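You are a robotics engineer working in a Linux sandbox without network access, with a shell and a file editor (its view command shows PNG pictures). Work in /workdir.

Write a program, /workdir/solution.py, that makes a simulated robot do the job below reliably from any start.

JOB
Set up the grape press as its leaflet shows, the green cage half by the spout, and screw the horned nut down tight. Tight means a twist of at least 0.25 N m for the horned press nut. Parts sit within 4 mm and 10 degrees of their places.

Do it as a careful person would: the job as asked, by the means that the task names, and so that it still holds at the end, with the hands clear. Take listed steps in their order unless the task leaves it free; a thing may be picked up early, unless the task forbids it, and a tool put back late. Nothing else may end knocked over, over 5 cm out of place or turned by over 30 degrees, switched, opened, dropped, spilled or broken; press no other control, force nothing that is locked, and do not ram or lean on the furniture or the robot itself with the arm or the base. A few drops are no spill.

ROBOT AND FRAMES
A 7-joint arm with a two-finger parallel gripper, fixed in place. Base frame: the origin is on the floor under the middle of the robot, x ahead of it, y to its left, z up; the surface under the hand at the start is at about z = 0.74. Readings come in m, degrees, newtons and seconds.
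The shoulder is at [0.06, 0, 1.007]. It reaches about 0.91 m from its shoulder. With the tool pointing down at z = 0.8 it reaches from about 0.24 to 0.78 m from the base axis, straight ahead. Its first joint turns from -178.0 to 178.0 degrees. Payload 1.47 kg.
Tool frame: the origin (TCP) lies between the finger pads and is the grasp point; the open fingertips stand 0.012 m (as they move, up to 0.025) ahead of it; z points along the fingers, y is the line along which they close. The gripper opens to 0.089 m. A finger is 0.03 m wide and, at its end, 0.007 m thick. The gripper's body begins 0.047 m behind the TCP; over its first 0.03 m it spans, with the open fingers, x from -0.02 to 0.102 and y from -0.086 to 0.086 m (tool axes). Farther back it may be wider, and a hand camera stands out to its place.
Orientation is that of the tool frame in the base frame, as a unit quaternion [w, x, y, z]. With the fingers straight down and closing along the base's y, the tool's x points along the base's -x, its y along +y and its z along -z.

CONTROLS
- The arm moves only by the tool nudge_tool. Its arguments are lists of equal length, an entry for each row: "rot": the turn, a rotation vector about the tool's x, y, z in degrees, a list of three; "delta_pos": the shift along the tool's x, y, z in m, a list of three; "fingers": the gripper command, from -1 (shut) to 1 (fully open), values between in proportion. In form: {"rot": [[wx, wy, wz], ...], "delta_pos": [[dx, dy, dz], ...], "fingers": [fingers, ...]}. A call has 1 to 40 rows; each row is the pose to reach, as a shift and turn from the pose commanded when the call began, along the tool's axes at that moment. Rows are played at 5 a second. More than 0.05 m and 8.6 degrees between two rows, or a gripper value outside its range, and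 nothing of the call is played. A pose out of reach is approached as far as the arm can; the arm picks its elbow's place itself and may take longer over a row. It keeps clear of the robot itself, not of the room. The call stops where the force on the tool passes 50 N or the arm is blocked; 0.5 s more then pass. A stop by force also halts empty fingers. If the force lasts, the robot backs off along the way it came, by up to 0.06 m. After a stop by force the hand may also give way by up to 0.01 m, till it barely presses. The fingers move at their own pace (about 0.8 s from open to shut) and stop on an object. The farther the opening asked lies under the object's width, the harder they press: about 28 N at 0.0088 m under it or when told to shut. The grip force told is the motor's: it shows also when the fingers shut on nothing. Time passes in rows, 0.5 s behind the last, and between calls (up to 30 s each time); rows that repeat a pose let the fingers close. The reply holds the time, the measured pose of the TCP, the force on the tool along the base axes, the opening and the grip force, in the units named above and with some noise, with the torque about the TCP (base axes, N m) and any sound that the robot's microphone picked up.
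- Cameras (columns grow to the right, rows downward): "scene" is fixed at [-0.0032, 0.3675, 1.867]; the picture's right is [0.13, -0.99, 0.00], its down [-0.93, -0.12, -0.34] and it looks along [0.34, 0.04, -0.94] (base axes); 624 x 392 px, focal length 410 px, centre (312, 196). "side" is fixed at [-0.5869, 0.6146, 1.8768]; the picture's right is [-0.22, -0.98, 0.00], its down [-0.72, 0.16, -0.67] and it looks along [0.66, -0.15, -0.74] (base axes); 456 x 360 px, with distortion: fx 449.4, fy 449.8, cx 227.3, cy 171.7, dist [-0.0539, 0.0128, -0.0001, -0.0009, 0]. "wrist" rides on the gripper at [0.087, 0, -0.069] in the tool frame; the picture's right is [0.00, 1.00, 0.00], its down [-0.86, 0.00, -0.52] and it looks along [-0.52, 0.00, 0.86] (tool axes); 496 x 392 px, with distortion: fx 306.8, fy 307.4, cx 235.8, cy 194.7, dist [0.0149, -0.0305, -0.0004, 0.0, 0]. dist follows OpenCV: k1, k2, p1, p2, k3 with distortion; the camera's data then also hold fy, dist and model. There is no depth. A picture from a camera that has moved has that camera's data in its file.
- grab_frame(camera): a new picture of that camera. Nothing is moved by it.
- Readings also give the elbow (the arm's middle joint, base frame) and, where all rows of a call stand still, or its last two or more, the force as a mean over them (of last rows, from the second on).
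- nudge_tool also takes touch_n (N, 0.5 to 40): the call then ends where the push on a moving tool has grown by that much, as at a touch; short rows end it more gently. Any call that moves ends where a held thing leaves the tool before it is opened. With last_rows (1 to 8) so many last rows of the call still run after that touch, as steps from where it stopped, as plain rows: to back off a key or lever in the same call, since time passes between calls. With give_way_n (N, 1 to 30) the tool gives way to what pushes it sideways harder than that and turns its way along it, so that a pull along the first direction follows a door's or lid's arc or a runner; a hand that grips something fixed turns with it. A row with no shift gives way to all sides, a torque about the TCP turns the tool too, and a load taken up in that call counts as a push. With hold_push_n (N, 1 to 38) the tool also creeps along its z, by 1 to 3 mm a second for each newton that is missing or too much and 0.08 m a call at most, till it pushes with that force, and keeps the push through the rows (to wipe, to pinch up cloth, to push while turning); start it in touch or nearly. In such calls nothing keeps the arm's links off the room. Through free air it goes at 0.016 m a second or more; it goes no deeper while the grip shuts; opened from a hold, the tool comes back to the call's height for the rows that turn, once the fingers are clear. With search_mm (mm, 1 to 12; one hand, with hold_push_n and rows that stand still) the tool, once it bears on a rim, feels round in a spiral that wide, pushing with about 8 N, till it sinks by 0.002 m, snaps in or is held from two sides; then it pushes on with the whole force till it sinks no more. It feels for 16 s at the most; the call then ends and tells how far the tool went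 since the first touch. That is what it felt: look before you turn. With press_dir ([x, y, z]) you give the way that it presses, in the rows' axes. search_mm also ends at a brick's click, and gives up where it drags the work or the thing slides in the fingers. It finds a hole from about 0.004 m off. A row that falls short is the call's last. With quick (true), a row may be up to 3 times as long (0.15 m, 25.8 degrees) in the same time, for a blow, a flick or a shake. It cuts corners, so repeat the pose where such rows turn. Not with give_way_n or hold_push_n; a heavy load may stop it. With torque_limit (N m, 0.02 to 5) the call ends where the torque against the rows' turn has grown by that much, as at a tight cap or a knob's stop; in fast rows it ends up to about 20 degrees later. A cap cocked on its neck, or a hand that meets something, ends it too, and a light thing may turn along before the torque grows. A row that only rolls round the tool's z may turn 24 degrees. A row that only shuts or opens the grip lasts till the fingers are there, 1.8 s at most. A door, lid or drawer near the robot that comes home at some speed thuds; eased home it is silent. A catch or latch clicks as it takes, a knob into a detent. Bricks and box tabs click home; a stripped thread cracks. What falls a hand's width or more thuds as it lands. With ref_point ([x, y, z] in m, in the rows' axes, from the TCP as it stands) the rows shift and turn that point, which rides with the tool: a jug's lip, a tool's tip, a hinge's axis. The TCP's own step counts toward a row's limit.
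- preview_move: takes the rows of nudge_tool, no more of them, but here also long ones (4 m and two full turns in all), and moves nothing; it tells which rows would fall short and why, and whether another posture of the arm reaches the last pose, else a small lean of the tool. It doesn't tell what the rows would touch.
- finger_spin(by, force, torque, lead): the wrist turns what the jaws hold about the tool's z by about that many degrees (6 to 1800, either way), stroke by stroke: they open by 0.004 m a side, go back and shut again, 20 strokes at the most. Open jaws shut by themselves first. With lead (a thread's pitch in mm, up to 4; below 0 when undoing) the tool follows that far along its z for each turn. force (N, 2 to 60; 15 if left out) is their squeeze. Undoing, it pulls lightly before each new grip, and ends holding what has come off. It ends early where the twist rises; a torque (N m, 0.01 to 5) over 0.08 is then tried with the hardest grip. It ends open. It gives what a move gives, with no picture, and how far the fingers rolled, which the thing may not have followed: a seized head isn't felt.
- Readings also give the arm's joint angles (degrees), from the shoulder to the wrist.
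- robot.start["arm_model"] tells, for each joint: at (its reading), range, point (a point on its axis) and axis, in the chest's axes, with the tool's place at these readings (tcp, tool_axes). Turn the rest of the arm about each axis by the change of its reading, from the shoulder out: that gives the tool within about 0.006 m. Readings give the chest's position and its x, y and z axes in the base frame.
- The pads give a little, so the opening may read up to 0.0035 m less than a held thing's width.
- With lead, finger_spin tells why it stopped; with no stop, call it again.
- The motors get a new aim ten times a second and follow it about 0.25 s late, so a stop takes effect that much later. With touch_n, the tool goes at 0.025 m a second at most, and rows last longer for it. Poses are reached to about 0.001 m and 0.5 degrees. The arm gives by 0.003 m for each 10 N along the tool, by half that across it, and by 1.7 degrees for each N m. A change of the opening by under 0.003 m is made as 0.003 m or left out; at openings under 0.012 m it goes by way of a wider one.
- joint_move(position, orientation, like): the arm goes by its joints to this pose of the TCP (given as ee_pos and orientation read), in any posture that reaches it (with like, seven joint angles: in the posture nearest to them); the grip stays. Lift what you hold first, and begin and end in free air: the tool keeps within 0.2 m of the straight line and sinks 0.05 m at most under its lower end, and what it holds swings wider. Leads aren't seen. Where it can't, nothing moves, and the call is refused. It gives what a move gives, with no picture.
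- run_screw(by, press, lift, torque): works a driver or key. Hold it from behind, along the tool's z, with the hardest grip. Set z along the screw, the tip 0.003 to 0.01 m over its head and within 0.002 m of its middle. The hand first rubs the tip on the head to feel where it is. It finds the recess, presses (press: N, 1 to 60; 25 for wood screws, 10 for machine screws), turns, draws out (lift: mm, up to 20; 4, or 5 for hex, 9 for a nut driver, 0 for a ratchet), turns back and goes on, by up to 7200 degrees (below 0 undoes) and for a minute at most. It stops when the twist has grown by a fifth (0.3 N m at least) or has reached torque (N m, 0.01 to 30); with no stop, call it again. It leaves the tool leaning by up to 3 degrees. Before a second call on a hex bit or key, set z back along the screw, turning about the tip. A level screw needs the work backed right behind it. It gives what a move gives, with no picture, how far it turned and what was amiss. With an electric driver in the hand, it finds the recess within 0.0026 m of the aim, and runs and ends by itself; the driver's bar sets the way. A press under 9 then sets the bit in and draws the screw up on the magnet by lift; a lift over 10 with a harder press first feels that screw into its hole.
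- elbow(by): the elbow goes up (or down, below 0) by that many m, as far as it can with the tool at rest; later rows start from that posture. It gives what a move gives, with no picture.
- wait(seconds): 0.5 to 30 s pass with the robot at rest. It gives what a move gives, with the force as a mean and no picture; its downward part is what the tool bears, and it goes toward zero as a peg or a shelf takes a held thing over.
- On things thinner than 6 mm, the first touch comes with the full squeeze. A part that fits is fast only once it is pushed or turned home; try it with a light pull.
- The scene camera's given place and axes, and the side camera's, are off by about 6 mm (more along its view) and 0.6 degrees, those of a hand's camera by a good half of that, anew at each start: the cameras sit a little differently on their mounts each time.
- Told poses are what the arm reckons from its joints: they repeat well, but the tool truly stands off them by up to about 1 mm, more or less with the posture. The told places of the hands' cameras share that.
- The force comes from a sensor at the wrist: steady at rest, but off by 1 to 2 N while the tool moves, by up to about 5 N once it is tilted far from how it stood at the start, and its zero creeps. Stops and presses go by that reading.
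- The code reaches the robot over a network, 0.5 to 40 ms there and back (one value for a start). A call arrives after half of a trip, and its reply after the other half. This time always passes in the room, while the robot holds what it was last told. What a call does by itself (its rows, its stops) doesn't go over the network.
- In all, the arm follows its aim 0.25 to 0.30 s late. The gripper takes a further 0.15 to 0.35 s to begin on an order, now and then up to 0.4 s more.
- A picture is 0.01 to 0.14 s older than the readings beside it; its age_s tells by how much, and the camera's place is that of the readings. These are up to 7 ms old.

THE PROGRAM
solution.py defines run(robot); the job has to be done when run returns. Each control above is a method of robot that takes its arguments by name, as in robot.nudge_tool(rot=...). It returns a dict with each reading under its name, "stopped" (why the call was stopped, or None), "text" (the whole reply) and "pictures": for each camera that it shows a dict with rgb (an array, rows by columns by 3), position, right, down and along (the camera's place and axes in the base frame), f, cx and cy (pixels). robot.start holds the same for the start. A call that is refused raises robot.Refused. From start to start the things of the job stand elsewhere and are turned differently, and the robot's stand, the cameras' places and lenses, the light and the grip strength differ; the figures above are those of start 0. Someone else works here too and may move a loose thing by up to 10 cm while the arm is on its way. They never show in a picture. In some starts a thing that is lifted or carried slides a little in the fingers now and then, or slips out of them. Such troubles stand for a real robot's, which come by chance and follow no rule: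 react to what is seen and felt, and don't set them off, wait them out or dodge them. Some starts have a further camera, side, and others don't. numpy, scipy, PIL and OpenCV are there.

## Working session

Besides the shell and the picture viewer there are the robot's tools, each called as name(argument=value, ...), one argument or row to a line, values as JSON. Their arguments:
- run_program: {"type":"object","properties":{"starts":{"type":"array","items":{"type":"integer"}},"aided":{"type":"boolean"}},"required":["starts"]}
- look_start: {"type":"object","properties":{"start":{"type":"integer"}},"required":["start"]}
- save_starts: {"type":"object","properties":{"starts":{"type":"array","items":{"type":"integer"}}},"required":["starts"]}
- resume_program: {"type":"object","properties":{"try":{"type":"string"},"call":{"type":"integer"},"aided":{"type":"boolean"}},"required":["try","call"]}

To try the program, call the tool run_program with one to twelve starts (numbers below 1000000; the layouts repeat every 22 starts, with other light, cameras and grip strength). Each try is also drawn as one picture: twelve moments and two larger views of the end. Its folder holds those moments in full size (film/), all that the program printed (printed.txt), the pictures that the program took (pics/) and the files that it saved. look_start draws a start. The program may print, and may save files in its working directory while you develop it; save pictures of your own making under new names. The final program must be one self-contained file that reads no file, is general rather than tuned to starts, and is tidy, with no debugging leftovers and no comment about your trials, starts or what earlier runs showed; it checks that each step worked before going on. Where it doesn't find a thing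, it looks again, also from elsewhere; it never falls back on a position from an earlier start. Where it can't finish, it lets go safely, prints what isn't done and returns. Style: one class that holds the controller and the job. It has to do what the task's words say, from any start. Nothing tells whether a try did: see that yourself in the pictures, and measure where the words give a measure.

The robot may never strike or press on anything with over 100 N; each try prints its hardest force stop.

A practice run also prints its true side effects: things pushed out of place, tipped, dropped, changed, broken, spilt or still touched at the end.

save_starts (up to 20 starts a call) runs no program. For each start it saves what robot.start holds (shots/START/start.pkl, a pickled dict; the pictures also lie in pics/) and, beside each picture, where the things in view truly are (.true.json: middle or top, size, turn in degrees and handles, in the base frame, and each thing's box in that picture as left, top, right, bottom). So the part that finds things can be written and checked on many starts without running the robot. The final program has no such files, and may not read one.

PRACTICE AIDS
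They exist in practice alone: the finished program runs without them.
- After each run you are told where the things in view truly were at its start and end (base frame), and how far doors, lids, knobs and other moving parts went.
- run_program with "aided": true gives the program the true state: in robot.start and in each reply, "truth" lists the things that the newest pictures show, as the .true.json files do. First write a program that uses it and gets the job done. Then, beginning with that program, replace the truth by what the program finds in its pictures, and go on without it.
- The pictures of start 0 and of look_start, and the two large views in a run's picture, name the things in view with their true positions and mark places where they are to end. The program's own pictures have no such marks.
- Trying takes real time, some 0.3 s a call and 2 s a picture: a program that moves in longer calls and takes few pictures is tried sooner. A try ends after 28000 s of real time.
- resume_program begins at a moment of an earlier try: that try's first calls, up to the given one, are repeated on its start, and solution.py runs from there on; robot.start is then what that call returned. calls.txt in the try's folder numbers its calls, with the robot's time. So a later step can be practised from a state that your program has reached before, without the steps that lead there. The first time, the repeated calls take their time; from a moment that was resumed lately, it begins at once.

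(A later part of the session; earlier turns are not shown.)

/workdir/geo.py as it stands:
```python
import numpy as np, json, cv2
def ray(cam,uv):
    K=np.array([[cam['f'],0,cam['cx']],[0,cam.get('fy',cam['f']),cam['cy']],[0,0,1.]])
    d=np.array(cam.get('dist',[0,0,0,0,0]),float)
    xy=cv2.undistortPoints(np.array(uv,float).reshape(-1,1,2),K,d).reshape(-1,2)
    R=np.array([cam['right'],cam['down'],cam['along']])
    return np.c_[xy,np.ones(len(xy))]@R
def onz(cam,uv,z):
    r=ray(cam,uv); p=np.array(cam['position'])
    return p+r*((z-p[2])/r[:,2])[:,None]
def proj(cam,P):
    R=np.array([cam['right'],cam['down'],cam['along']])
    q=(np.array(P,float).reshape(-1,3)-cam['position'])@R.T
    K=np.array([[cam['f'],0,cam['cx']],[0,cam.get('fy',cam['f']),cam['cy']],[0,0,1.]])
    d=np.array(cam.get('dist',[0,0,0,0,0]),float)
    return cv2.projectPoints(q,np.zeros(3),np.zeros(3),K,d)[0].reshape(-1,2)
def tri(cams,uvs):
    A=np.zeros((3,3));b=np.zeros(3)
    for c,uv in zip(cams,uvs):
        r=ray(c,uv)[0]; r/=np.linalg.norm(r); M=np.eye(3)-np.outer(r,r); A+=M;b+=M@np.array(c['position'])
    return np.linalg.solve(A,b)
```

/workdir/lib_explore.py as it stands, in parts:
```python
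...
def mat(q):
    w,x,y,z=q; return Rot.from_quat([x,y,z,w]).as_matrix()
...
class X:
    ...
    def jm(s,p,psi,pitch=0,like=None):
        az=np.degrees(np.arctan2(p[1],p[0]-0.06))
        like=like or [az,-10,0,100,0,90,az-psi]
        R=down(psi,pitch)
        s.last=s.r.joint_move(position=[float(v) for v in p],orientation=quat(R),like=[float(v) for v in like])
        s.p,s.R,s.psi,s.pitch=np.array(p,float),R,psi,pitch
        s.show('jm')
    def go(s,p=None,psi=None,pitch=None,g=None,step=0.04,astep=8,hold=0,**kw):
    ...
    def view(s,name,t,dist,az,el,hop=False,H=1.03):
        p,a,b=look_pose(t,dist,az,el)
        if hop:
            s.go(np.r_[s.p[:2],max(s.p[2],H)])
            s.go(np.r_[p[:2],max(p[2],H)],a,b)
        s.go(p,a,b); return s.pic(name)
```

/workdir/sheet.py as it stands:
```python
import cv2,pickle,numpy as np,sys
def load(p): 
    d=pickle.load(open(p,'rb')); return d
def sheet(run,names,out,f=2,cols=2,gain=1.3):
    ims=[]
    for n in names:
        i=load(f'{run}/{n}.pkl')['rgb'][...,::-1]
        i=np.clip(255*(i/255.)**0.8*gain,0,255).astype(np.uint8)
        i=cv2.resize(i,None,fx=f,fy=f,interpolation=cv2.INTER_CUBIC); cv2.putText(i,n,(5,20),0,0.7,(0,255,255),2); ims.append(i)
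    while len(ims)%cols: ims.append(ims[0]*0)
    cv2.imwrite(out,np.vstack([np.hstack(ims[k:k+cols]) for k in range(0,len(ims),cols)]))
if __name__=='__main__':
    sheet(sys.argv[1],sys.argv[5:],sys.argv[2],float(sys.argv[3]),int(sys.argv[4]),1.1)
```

View /workdir/v/a.png

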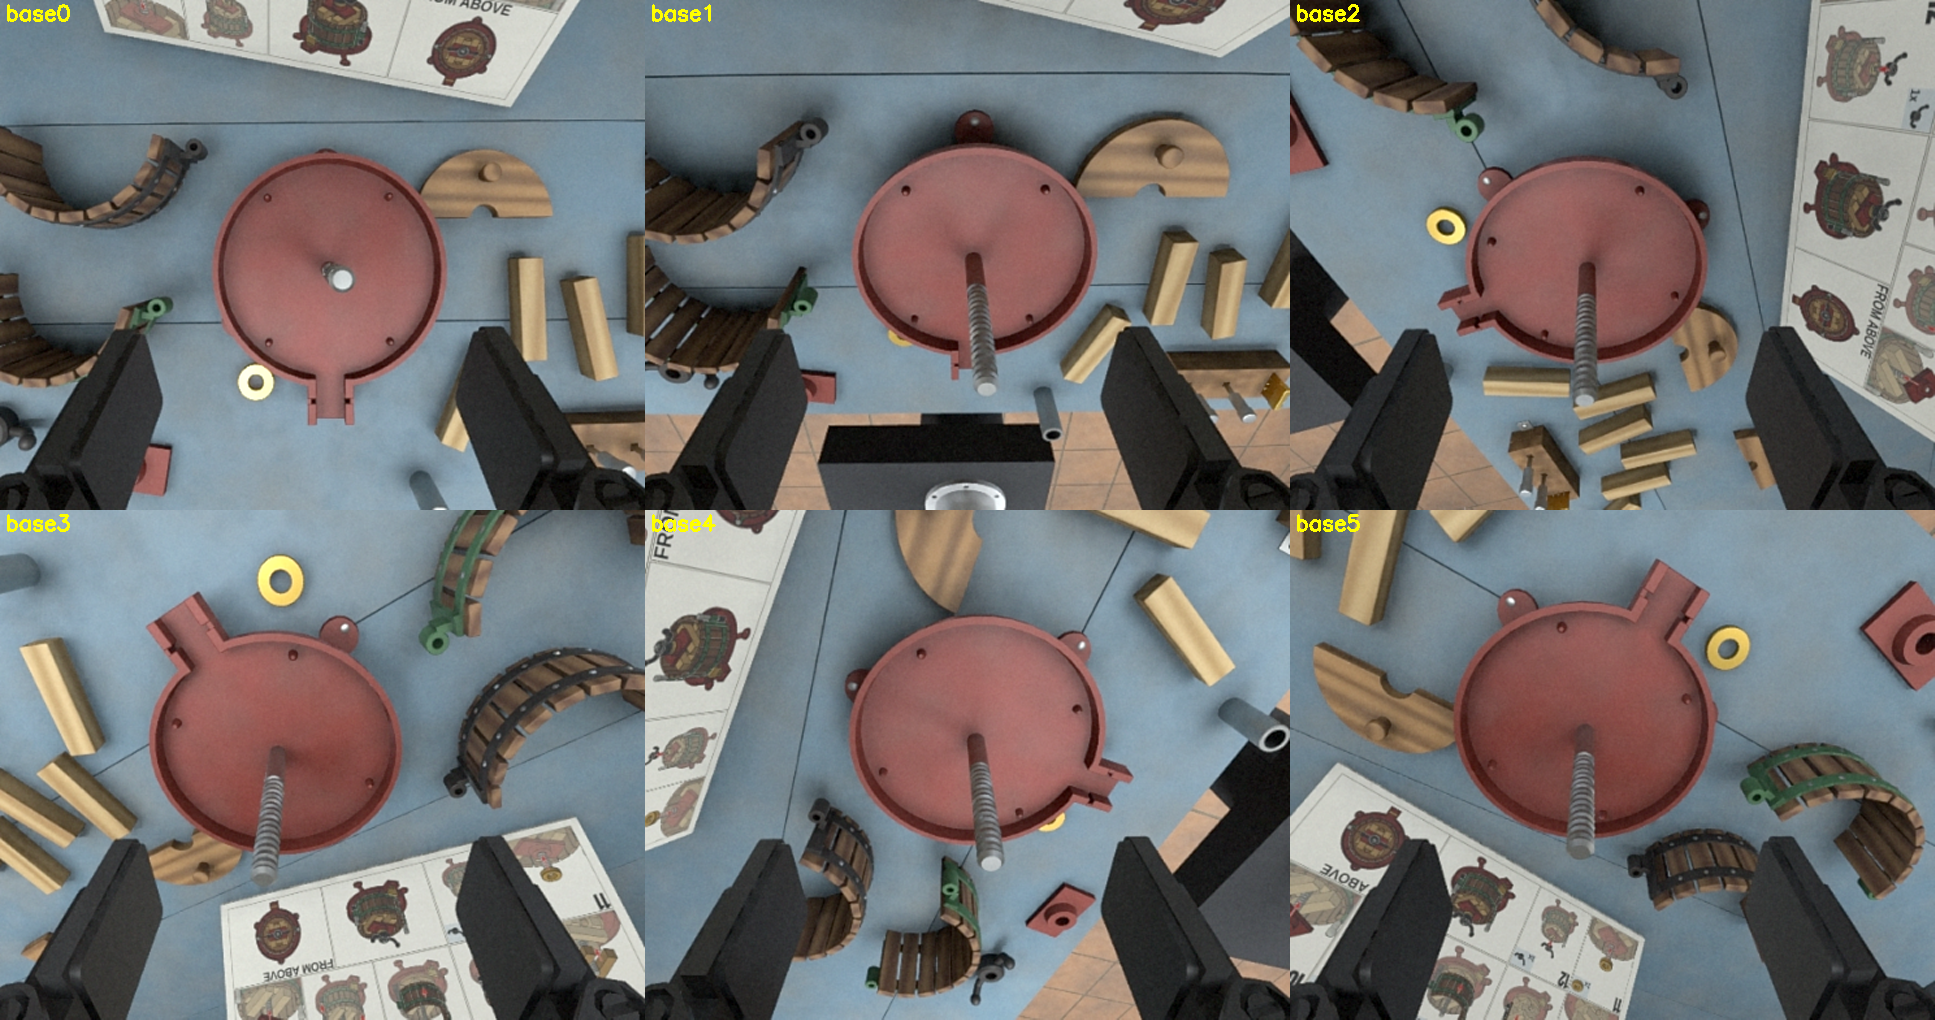

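View /workdir/v/b.png

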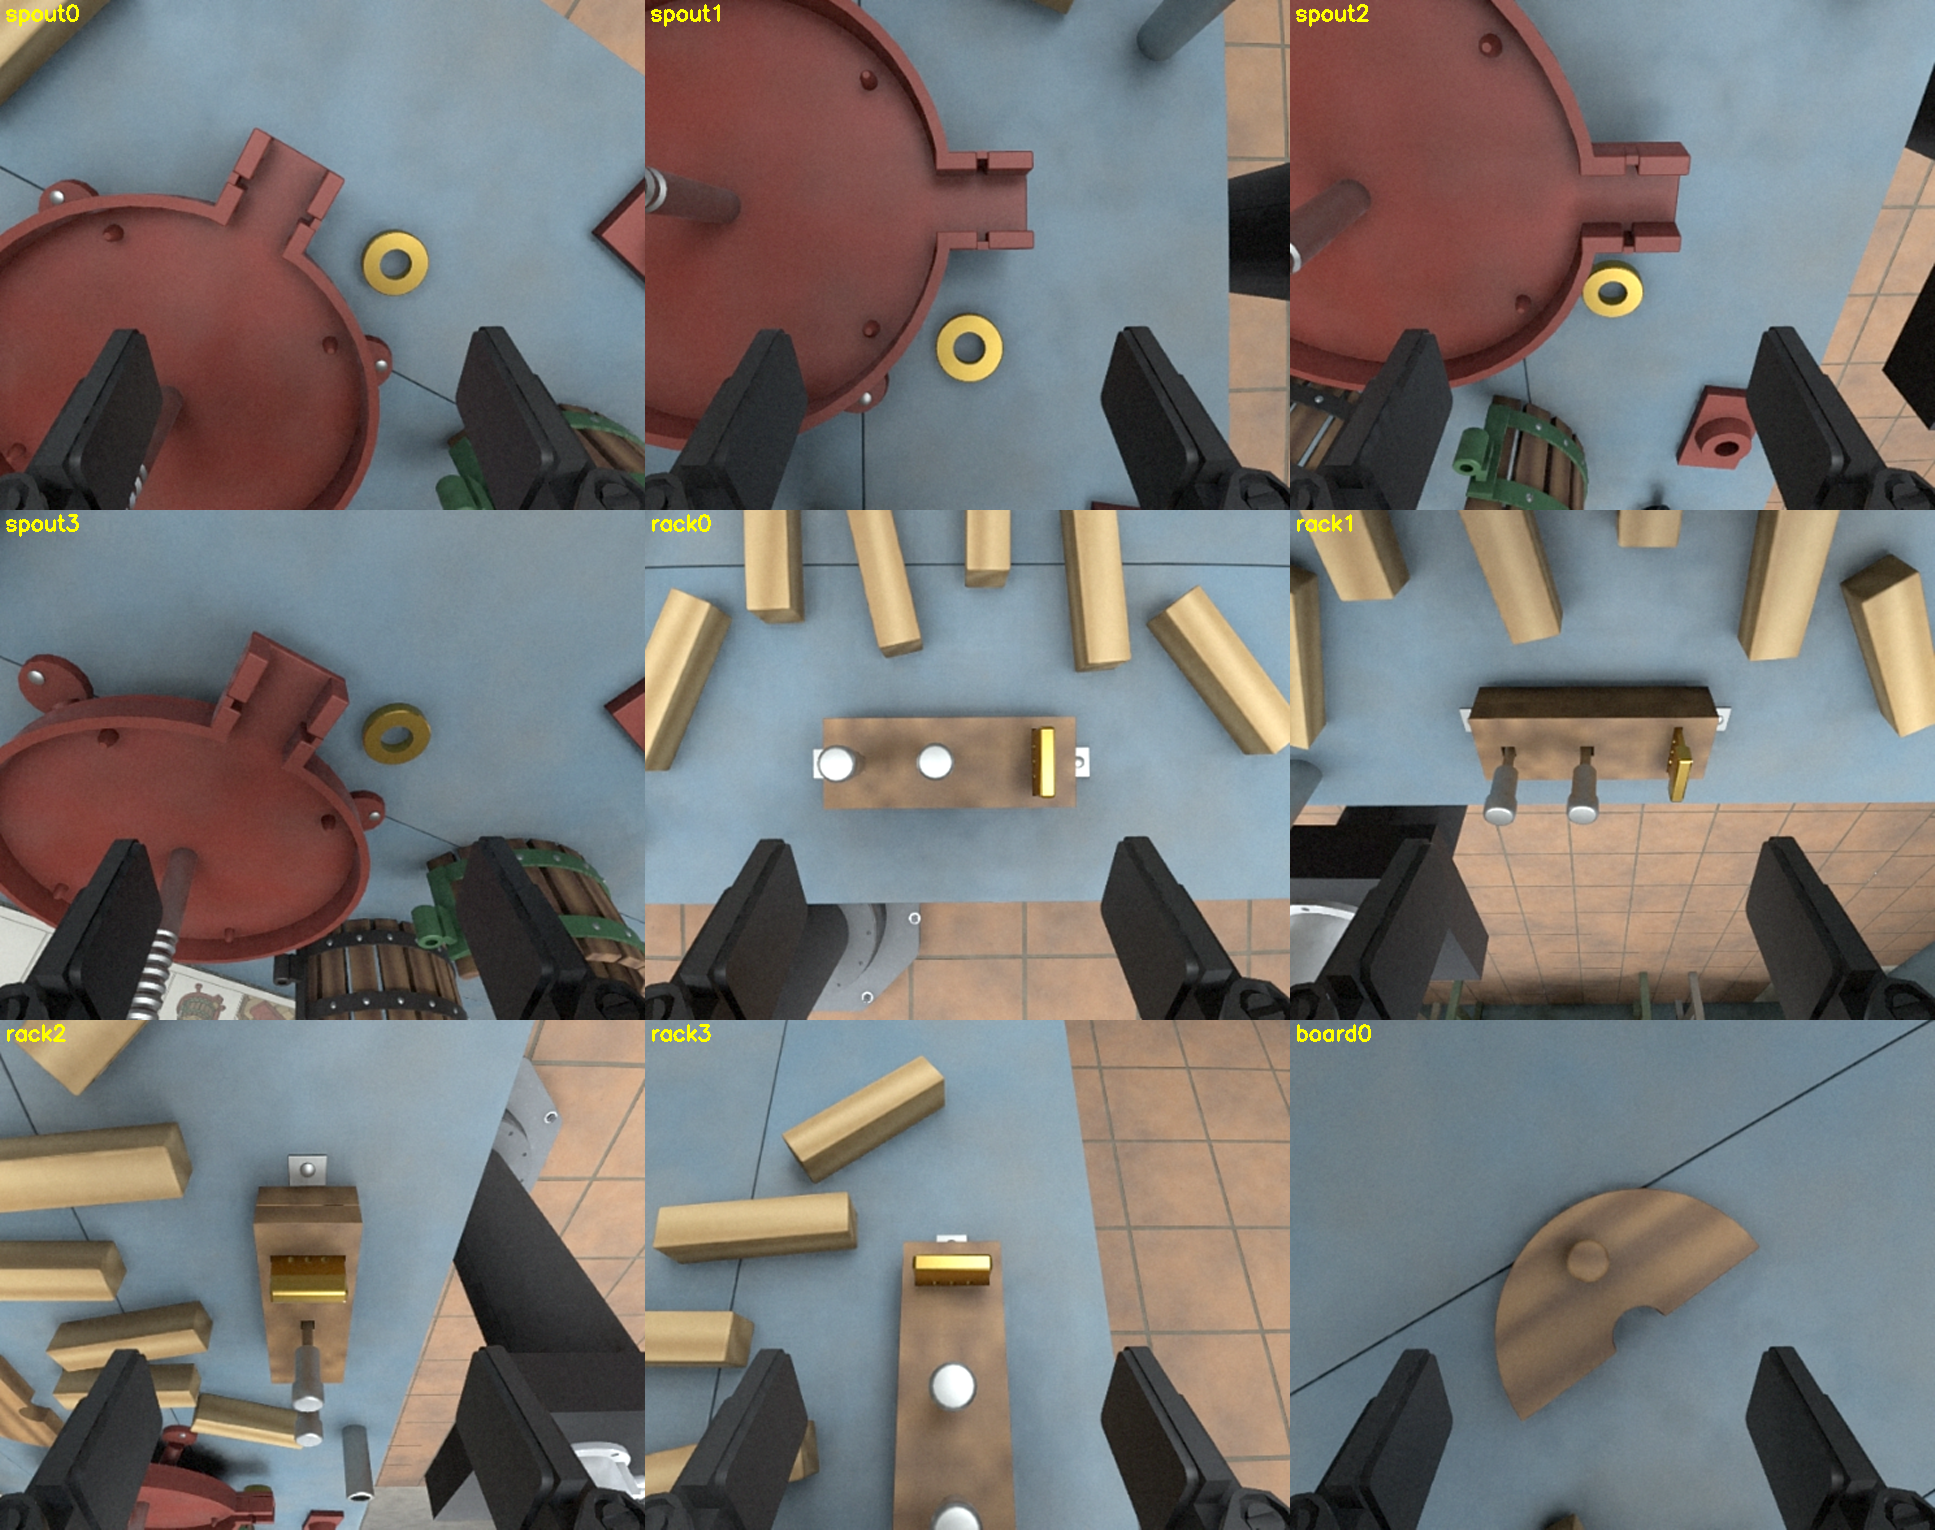

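```bash
cd /workdir; python3 - <<'E'
s=open('lib_explore.py').read()
s=s.replace("""            s.go(np.r_[p[:2],max(p[2],H)],a,b)
""","""            s.jm(np.r_[p[:2],max(p[2],H)],a,b)
""")
open('lib_explore.py','w').write(s)
E
cat lib_explore.py > solution.py; cat >> solution.py <<'E'
def run(robot):
    x=X(robot)
    def view(*a,**k):
        try: x.view(*a,**k)
        except Exception as e:
            print('FAIL',a[0],str(e)[:100]); x.p=np.array(x.last['ee_pos']); x.R=mat(x.last['orientation'])
    x.jm([0.45,0,1.1],0)
    view('sleeve0',(0.309,-0.095,0.77),0.2,0,130,True)
    view('ring0',(0.416,0.073,0.744),0.18,120,125,True)
    view('plate0',(0.332,0.205,0.75),0.16,150,90,True)
    view('plate1',(0.332,0.205,0.75),0.18,0,130,True)
    N=(0.365,0.35,0.755)
    view('nut0',N,0.17,90,90,True)
    view('nut1',N,0.2,0,135)
    view('nut2',N,0.2,90,135)
    G=(0.48,0.252,0.79)
    view('green0',G,0.24,0,90,True)
    view('green1',G,0.24,0,130)
    view('green2',G,0.24,90,130)
    view('green3',G,0.24,175,130)
    view('green4',G,0.26,-90,130,True)
    G=(0.617,0.223,0.79)
    view('black0',G,0.24,0,90,True)
    view('black1',G,0.24,60,120)
    view('black2',G,0.24,170,130)
    view('black3',G,0.26,-80,130,True)
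    bl=np.array([0.772,0.235,0.74]);br=np.array([0.697,-0.18,0.74])
    n=np.cross(br-bl,[0,0,-1]);n/=np.linalg.norm(n); print(n)
    up=n*0.127+[0,0,0.285]
    def L(u,v): return bl+(br-bl)*u+up*v
    view('leaf0',L(0.85,0.2),0.2,-11,62,True)
    view('leaf1',L(0.85,0.15),0.16,-11,62)
    view('leaf2',L(0.85,0.12),0.15,-11,58)
    view('leaf3',L(0.8,0.65),0.16,-11,50)
E
```

```text
(no output)
```

run_program(
  starts=[7],
)

```text
start 7: the program ran to its end; ended at 84 s after 61 calls; force stops 1, the hardest at 50 N; side effects: none; picture: runs/007_start7/film.png
truly, at the start (base frame, m): black-banded cage half middle [0.617, 0.223, 0.781], turned -96.0 degrees; green-banded cage half middle [0.48, 0.252, 0.781], turned -100.0 degrees; half-moon board middle [0.613, -0.157, 0.756], turned -90.0 degrees; half-moon board middle [0.654, -0.402, 0.756], turned -84.0 degrees; press block middle [0.401, -0.139, 0.752], turned -23.0 degrees; press block middle [0.489, -0.199, 0.752], turned 2.0 degrees; press block middle [0.469, -0.261, 0.752], turned 13.0 degrees; press block middle [0.51, -0.321, 0.752], turned 0.0 degrees; press block middle [0.459, -0.382, 0.752], turned 5.0 degrees; press block middle [0.405, -0.457, 0.752], turned 37.0 degrees; spindle sleeve middle [0.309, -0.095, 0.77], turned -61.0 degrees; red pressure plate middle [0.332, 0.205, 0.75], turned -99.0 degrees; brass thrust ring middle [0.416, 0.073, 0.744], turned -116.0 degrees; cage pin middle [0.355, -0.251, 0.779], turned -90.0 degrees; cage pin middle [0.355, -0.294, 0.779], turned -90.0 degrees; brass spout strainer middle [0.355, -0.345, 0.775], turned 0.0 degrees
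truly, at the end (base frame, m): black-banded cage half middle [0.617, 0.223, 0.781], turned -96.0 degrees; green-banded cage half middle [0.48, 0.252, 0.781], turned -100.0 degrees; half-moon board middle [0.613, -0.157, 0.756], turned -90.0 degrees; half-moon board middle [0.654, -0.402, 0.756], turned -84.0 degrees; press block middle [0.401, -0.139, 0.752], turned -23.0 degrees; press block middle [0.489, -0.199, 0.752], turned 2.0 degrees; press block middle [0.469, -0.261, 0.752], turned 13.0 degrees; press block middle [0.51, -0.321, 0.752], turned 0.0 degrees; press block middle [0.459, -0.382, 0.752], turned 5.0 degrees; press block middle [0.405, -0.457, 0.752], turned 37.0 degrees; spindle sleeve middle [0.309, -0.095, 0.77], turned -61.0 degrees; red pressure plate middle [0.332, 0.205, 0.75], turned -99.0 degrees; brass thrust ring middle [0.416, 0.073, 0.744], turned -116.0 degrees; cage pin middle [0.355, -0.251, 0.779], turned -90.0 degrees; cage pin middle [0.355, -0.294, 0.779], turned -90.0 degrees; brass spout strainer middle [0.355, -0.345, 0.775], turned 0.0 degrees
, -44.5] 47.2
go  [0.4229, 0.2568, 0.9186] F [0.7, 0.4, 0.3] M [-0.05, 0.1, -0.02] w 0.0889 0.0 [19.6, -6.1, 17.8, 133.8, -5.8, 45.5, -134.1] 50.0
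go  [0.4221, 0.2568, 1.0298] F [0.2, 0.2, -0.1] M [-0.03, 0.02, -0.02] w 0.0889 0.0 [20.2, -12.5, 16.5, 121.1, -2.6, 64.1, -137.7] 51.2
jm  [0.4799, 0.181, 1.0304] F [-0.1, 0.2, -0.1] M [-0.03, -0.02, -0.02] w 0.0889 0.1 [-0.6, -6.9, 18.9, 114.5, 11.4, 69.8, 104.5] 56.6
go  [0.4802, 0.1817, 0.9334] F [0.0, 0.1, -0.4] M [0.0, 0.01, 0.0] w 0.0889 0.1 [0.1, -2.2, 19.6, 126.0, 11.4, 53.8, 103.1] 57.8
go  [0.4799, 0.1811, 1.0305] F [0.0, 0.2, 0.0] M [-0.02, 0.0, -0.02] w 0.0889 0.0 [-0.3, -7.0, 18.6, 114.7, 11.4, 69.5, 104.5] 58.9
jm  [0.5787, 0.2234, 1.0298] F [0.9, 0.9, 0.0] M [-0.13, 0.1, -0.1] w 0.0889 0.0 [20.2, -1.6, 6.4, 119.0, -22.9, 36.5, 42.2] 61.1
go  [0.5782, 0.2235, 0.9256] F [0.7, 0.6, 0.1] M [-0.08, 0.09, -0.05] w 0.0889 0.0 [19.8, 6.6, 4.9, 126.5, -36.7, 22.3, 56.0] 62.2
go  [0.6349, 0.2523, 0.9273] F [-0.1, -0.1, 0.3] M [0.01, -0.03, -0.01] w 0.0889 0.1 [9.6, 33.4, 19.0, 79.5, -10.3, 67.7, -30.4] 64.6
go  [0.5602, 0.2328, 0.918] F [0.2, 0.2, 0.2] M [-0.02, 0.03, -0.02] w 0.0889 0.1 [-7.6, 16.5, 37.3, 110.1, -20.0, 51.2, -130.2] 68.0
go  [0.5601, 0.233, 1.0293] F [0.0, 0.1, -0.6] M [-0.02, 0.0, -0.03] w 0.0889 0.1 [-8.5, 10.8, 39.1, 98.0, -13.5, 67.3, -135.6] 69.1
jm  [0.6294, 0.1536, 1.0297] F [-0.3, 0.1, -0.1] M [-0.01, -0.05, 0.0] w 0.0889 0.0 [10.0, 22.7, 2.2, 77.3, 8.0, 80.0, 90.6] 74.3
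go  [0.6289, 0.1533, 0.9334] F [0.0, 0.3, 0.1] M [-0.05, 0.0, -0.01] w 0.0889 0.0 [10.2, 24.4, 2.1, 90.5, 8.6, 65.2, 88.4] 75.6
[ 0.98405906 -0.177842    0.        ]
go  [0.6291, 0.1536, 1.0296] F [-0.3, 0.2, -0.6] M [-0.03, -0.04, -0.02] w 0.0889 0.1 [10.3, 22.7, 1.9, 77.3, 8.1, 80.0, 90.5] 76.7
jm  [0.6559, -0.1078, 1.0301] F [0.8, 0.9, -0.1] M [-0.1, 0.06, -0.17] w 0.0889 0.2 [7.0, 3.5, -16.4, 135.0, 3.8, -17.5, -2.2] 79.4
go  [0.6563, -0.1073, 0.8625] F [0.9, 0.8, -0.5] M [-0.09, 0.04, -0.15] w 0.0889 0.0 [0.6, 30.4, -11.9, 135.1, -2.5, -44.1, 7.5] 80.9
go  [0.6688, -0.1095, 0.8137] F [0.7, 1.3, 0.0] M [-0.1, 0.06, -0.2] w 0.0889 0.0 [-0.8, 40.7, -10.7, 129.4, -2.3, -48.9, 8.7] 81.9
go stopped in row 1: the force on the tool passed its limit at 50 N (the  [0.6677, -0.11, 0.8001] F [-0.6, 1.4, 2.6] M [-0.08, 0.34, -0.2] w 0.0889 0.1 [-0.7, 44.7, -10.6, 128.1, -1.3, -53.6, 8.5] 82.9
go  [0.7287, -0.0993, 0.944] F [0.8, 1.7, 0.2] M [-0.07, 0.06, -0.25] w 0.0889 0.1 [2.6, 32.8, -11.5, 122.3, 2.2, -45.6, 5.6] 84.2
```

```bash
cd /workdir; grep -v "^go  \|^jm  " runs/007_start7/printed.txt | cut -c1-200; python3 sheet.py runs/007_start7 v/a.png 1.3 3 sleeve0 ring0 plate0 plate1 nut0 nut1 nut2 green0 green1; python3 sheet.py runs/007_start7 v/b.png 1.3 3 green2 green3 green4 black0 black1 black2 black3 leaf0 leaf1 leaf2 leaf3;
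```

```text
[ 0.98405906 -0.177842    0.        ]
go stopped in row 1: the force on the tool passed its limit at 50 N (the  [0.6677, -0.11, 0.8001] F [-0.6, 1.4, 2.6] M [-0.08, 0.34, -0.2] w 0.0889 0.1 [-0.7, 44.7, -10.6, 128.1, -1.3, -53.6, 8.5] 82.
```

View /workdir/v/a.png

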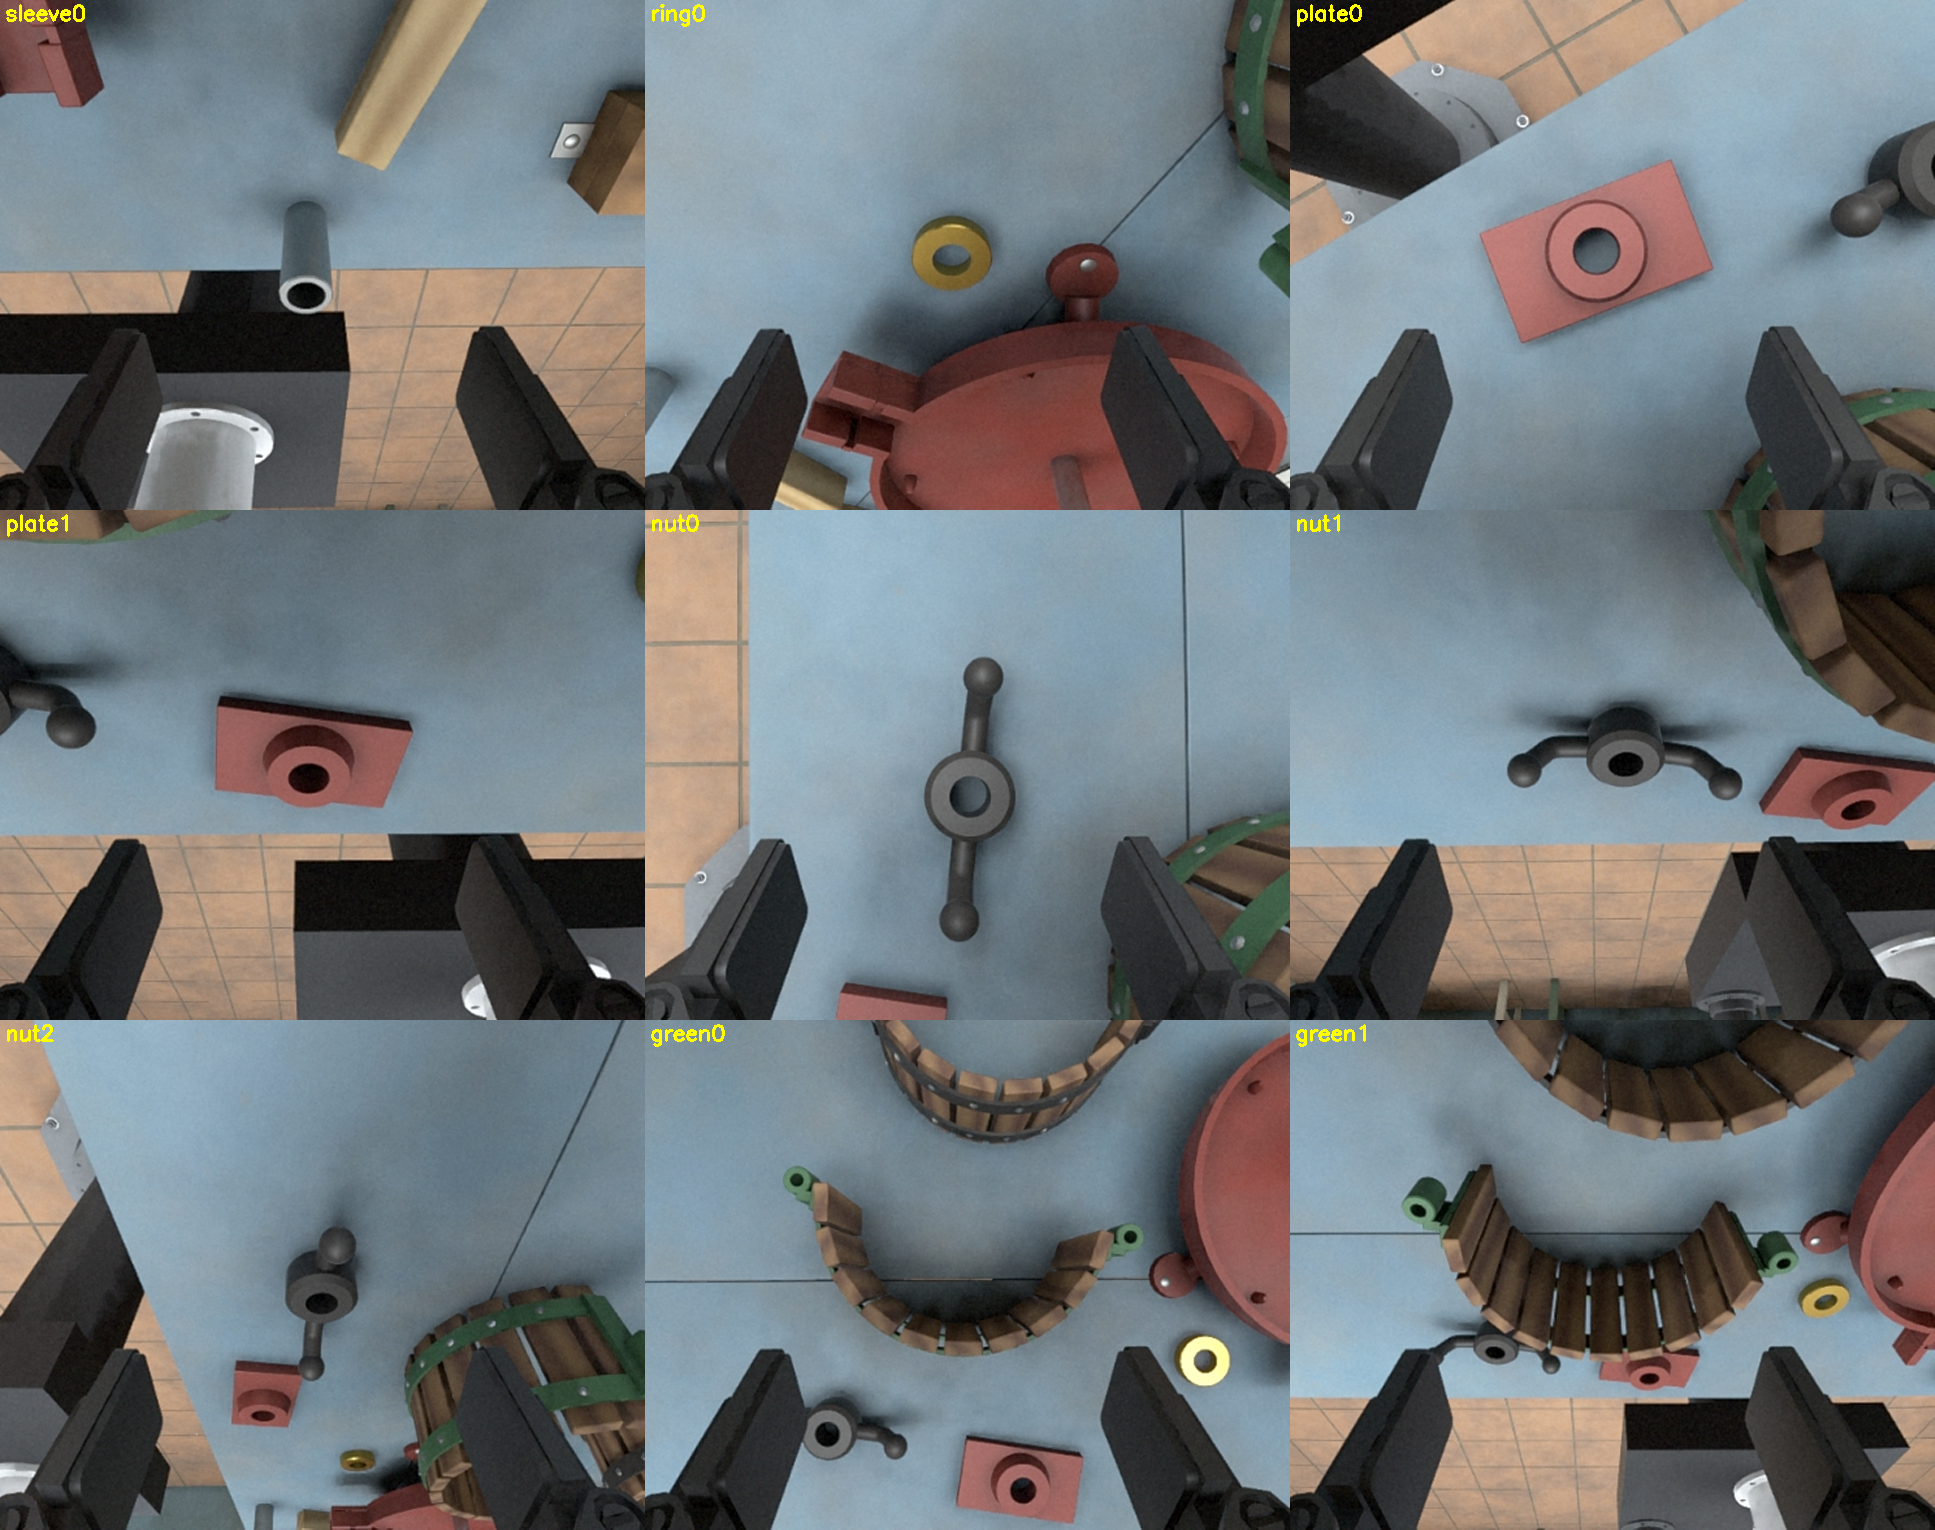

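View /workdir/v/b.png

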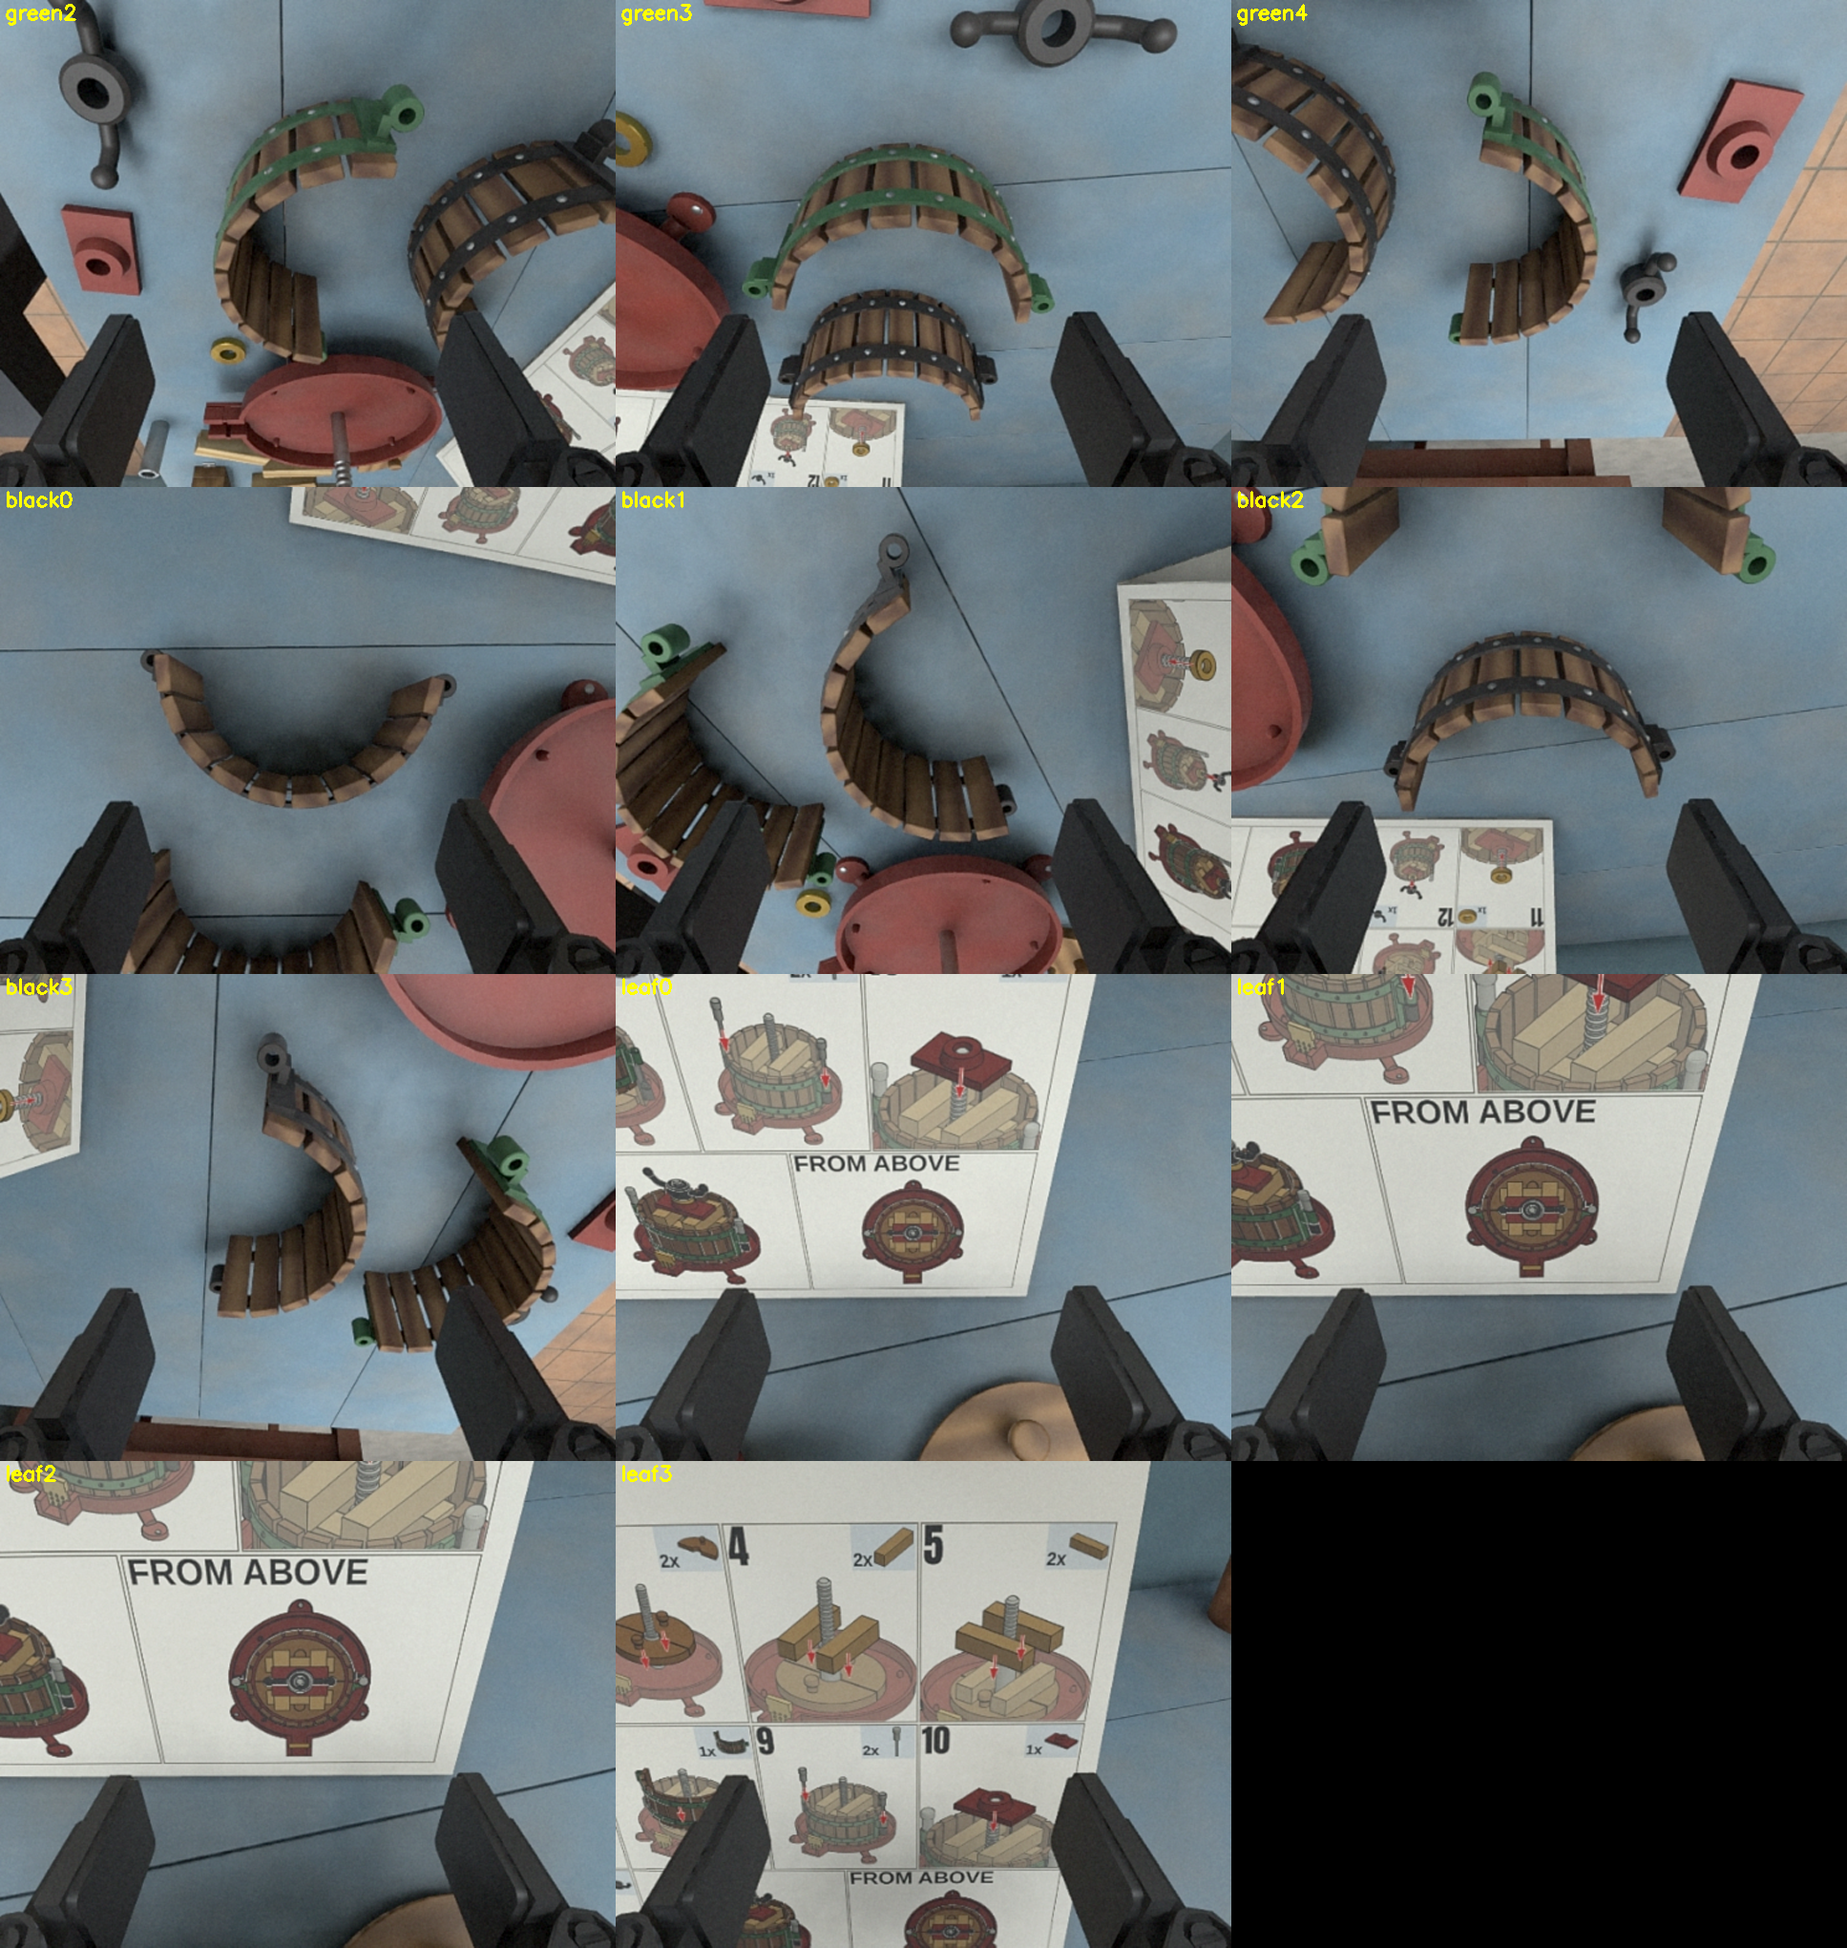

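```bash
cd /workdir; cat > leaf.py <<'E'
from geo import *
import pickle
cams=[pickle.load(open(f'runs/007_start7/leaf{k}.pkl','rb')) for k in range(4)]
# plane through SIFT triangulation
sift=cv2.SIFT_create()
F=[sift.detectAndCompute(cv2.resize(cv2.cvtColor(c['rgb'],cv2.COLOR_RGB2GRAY),None,fx=2,fy=2,interpolation=cv2.INTER_CUBIC),None) for c in cams]
pts=[]
for a,b in [(0,2),(0,3),(1,3),(2,3)]:
    for m,n in cv2.BFMatcher().knnMatch(F[a][1],F[b][1],k=2):
        if m.distance<0.6*n.distance:
            u=(np.array(F[a][0][m.queryIdx].pt)-.5)/2;v=(np.array(F[b][0][m.trainIdx].pt)-.5)/2
            P=tri([cams[a],cams[b]],[u,v])
            if np.linalg.norm(proj(cams[a],P)[0]-u)<2 and 0.68<P[0]<0.9 and P[2]>0.745 and b==3: pts.append(P)
pts=np.array(pts);print(len(pts))
for _ in range(3):
    m=pts.mean(0);n=np.linalg.svd(pts-m)[2][2];e=(pts-m)@n;pts=pts[abs(e)<2*e.std()]
n*=-np.sign(n[0]);print(m,n,e.std())
r=np.cross([0,0,1],n);r/=np.linalg.norm(r);u=np.cross(n,r)
out=[]
for c,uv in [(cams[2],(241,177)),(cams[1],(242,190))]:
    d=ray(c,[uv])[0];C=c['position']+d*((m-c['position'])@n)/(d@n)
    s=0.00008;g=(np.arange(1000)-500)*s
    X,Y=np.meshgrid(g,-g)
    uv=proj(c,C+X.ravel()[:,None]*r+Y.ravel()[:,None]*u).reshape(1000,1000,2).astype(np.float32)
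    o=cv2.remap(c['rgb'],uv[...,0],uv[...,1],cv2.INTER_LANCZOS4)
    out.append(np.clip(o*1.6,0,255).astype(np.uint8))
cv2.imwrite('v/a.png',np.hstack(out)[...,::-1])
E
python3 leaf.py
```

```text
152
[ 0.75538162 -0.11021066  0.82410545] [-0.84260524  0.15466713  0.51584347] 0.0005392105742735624
```

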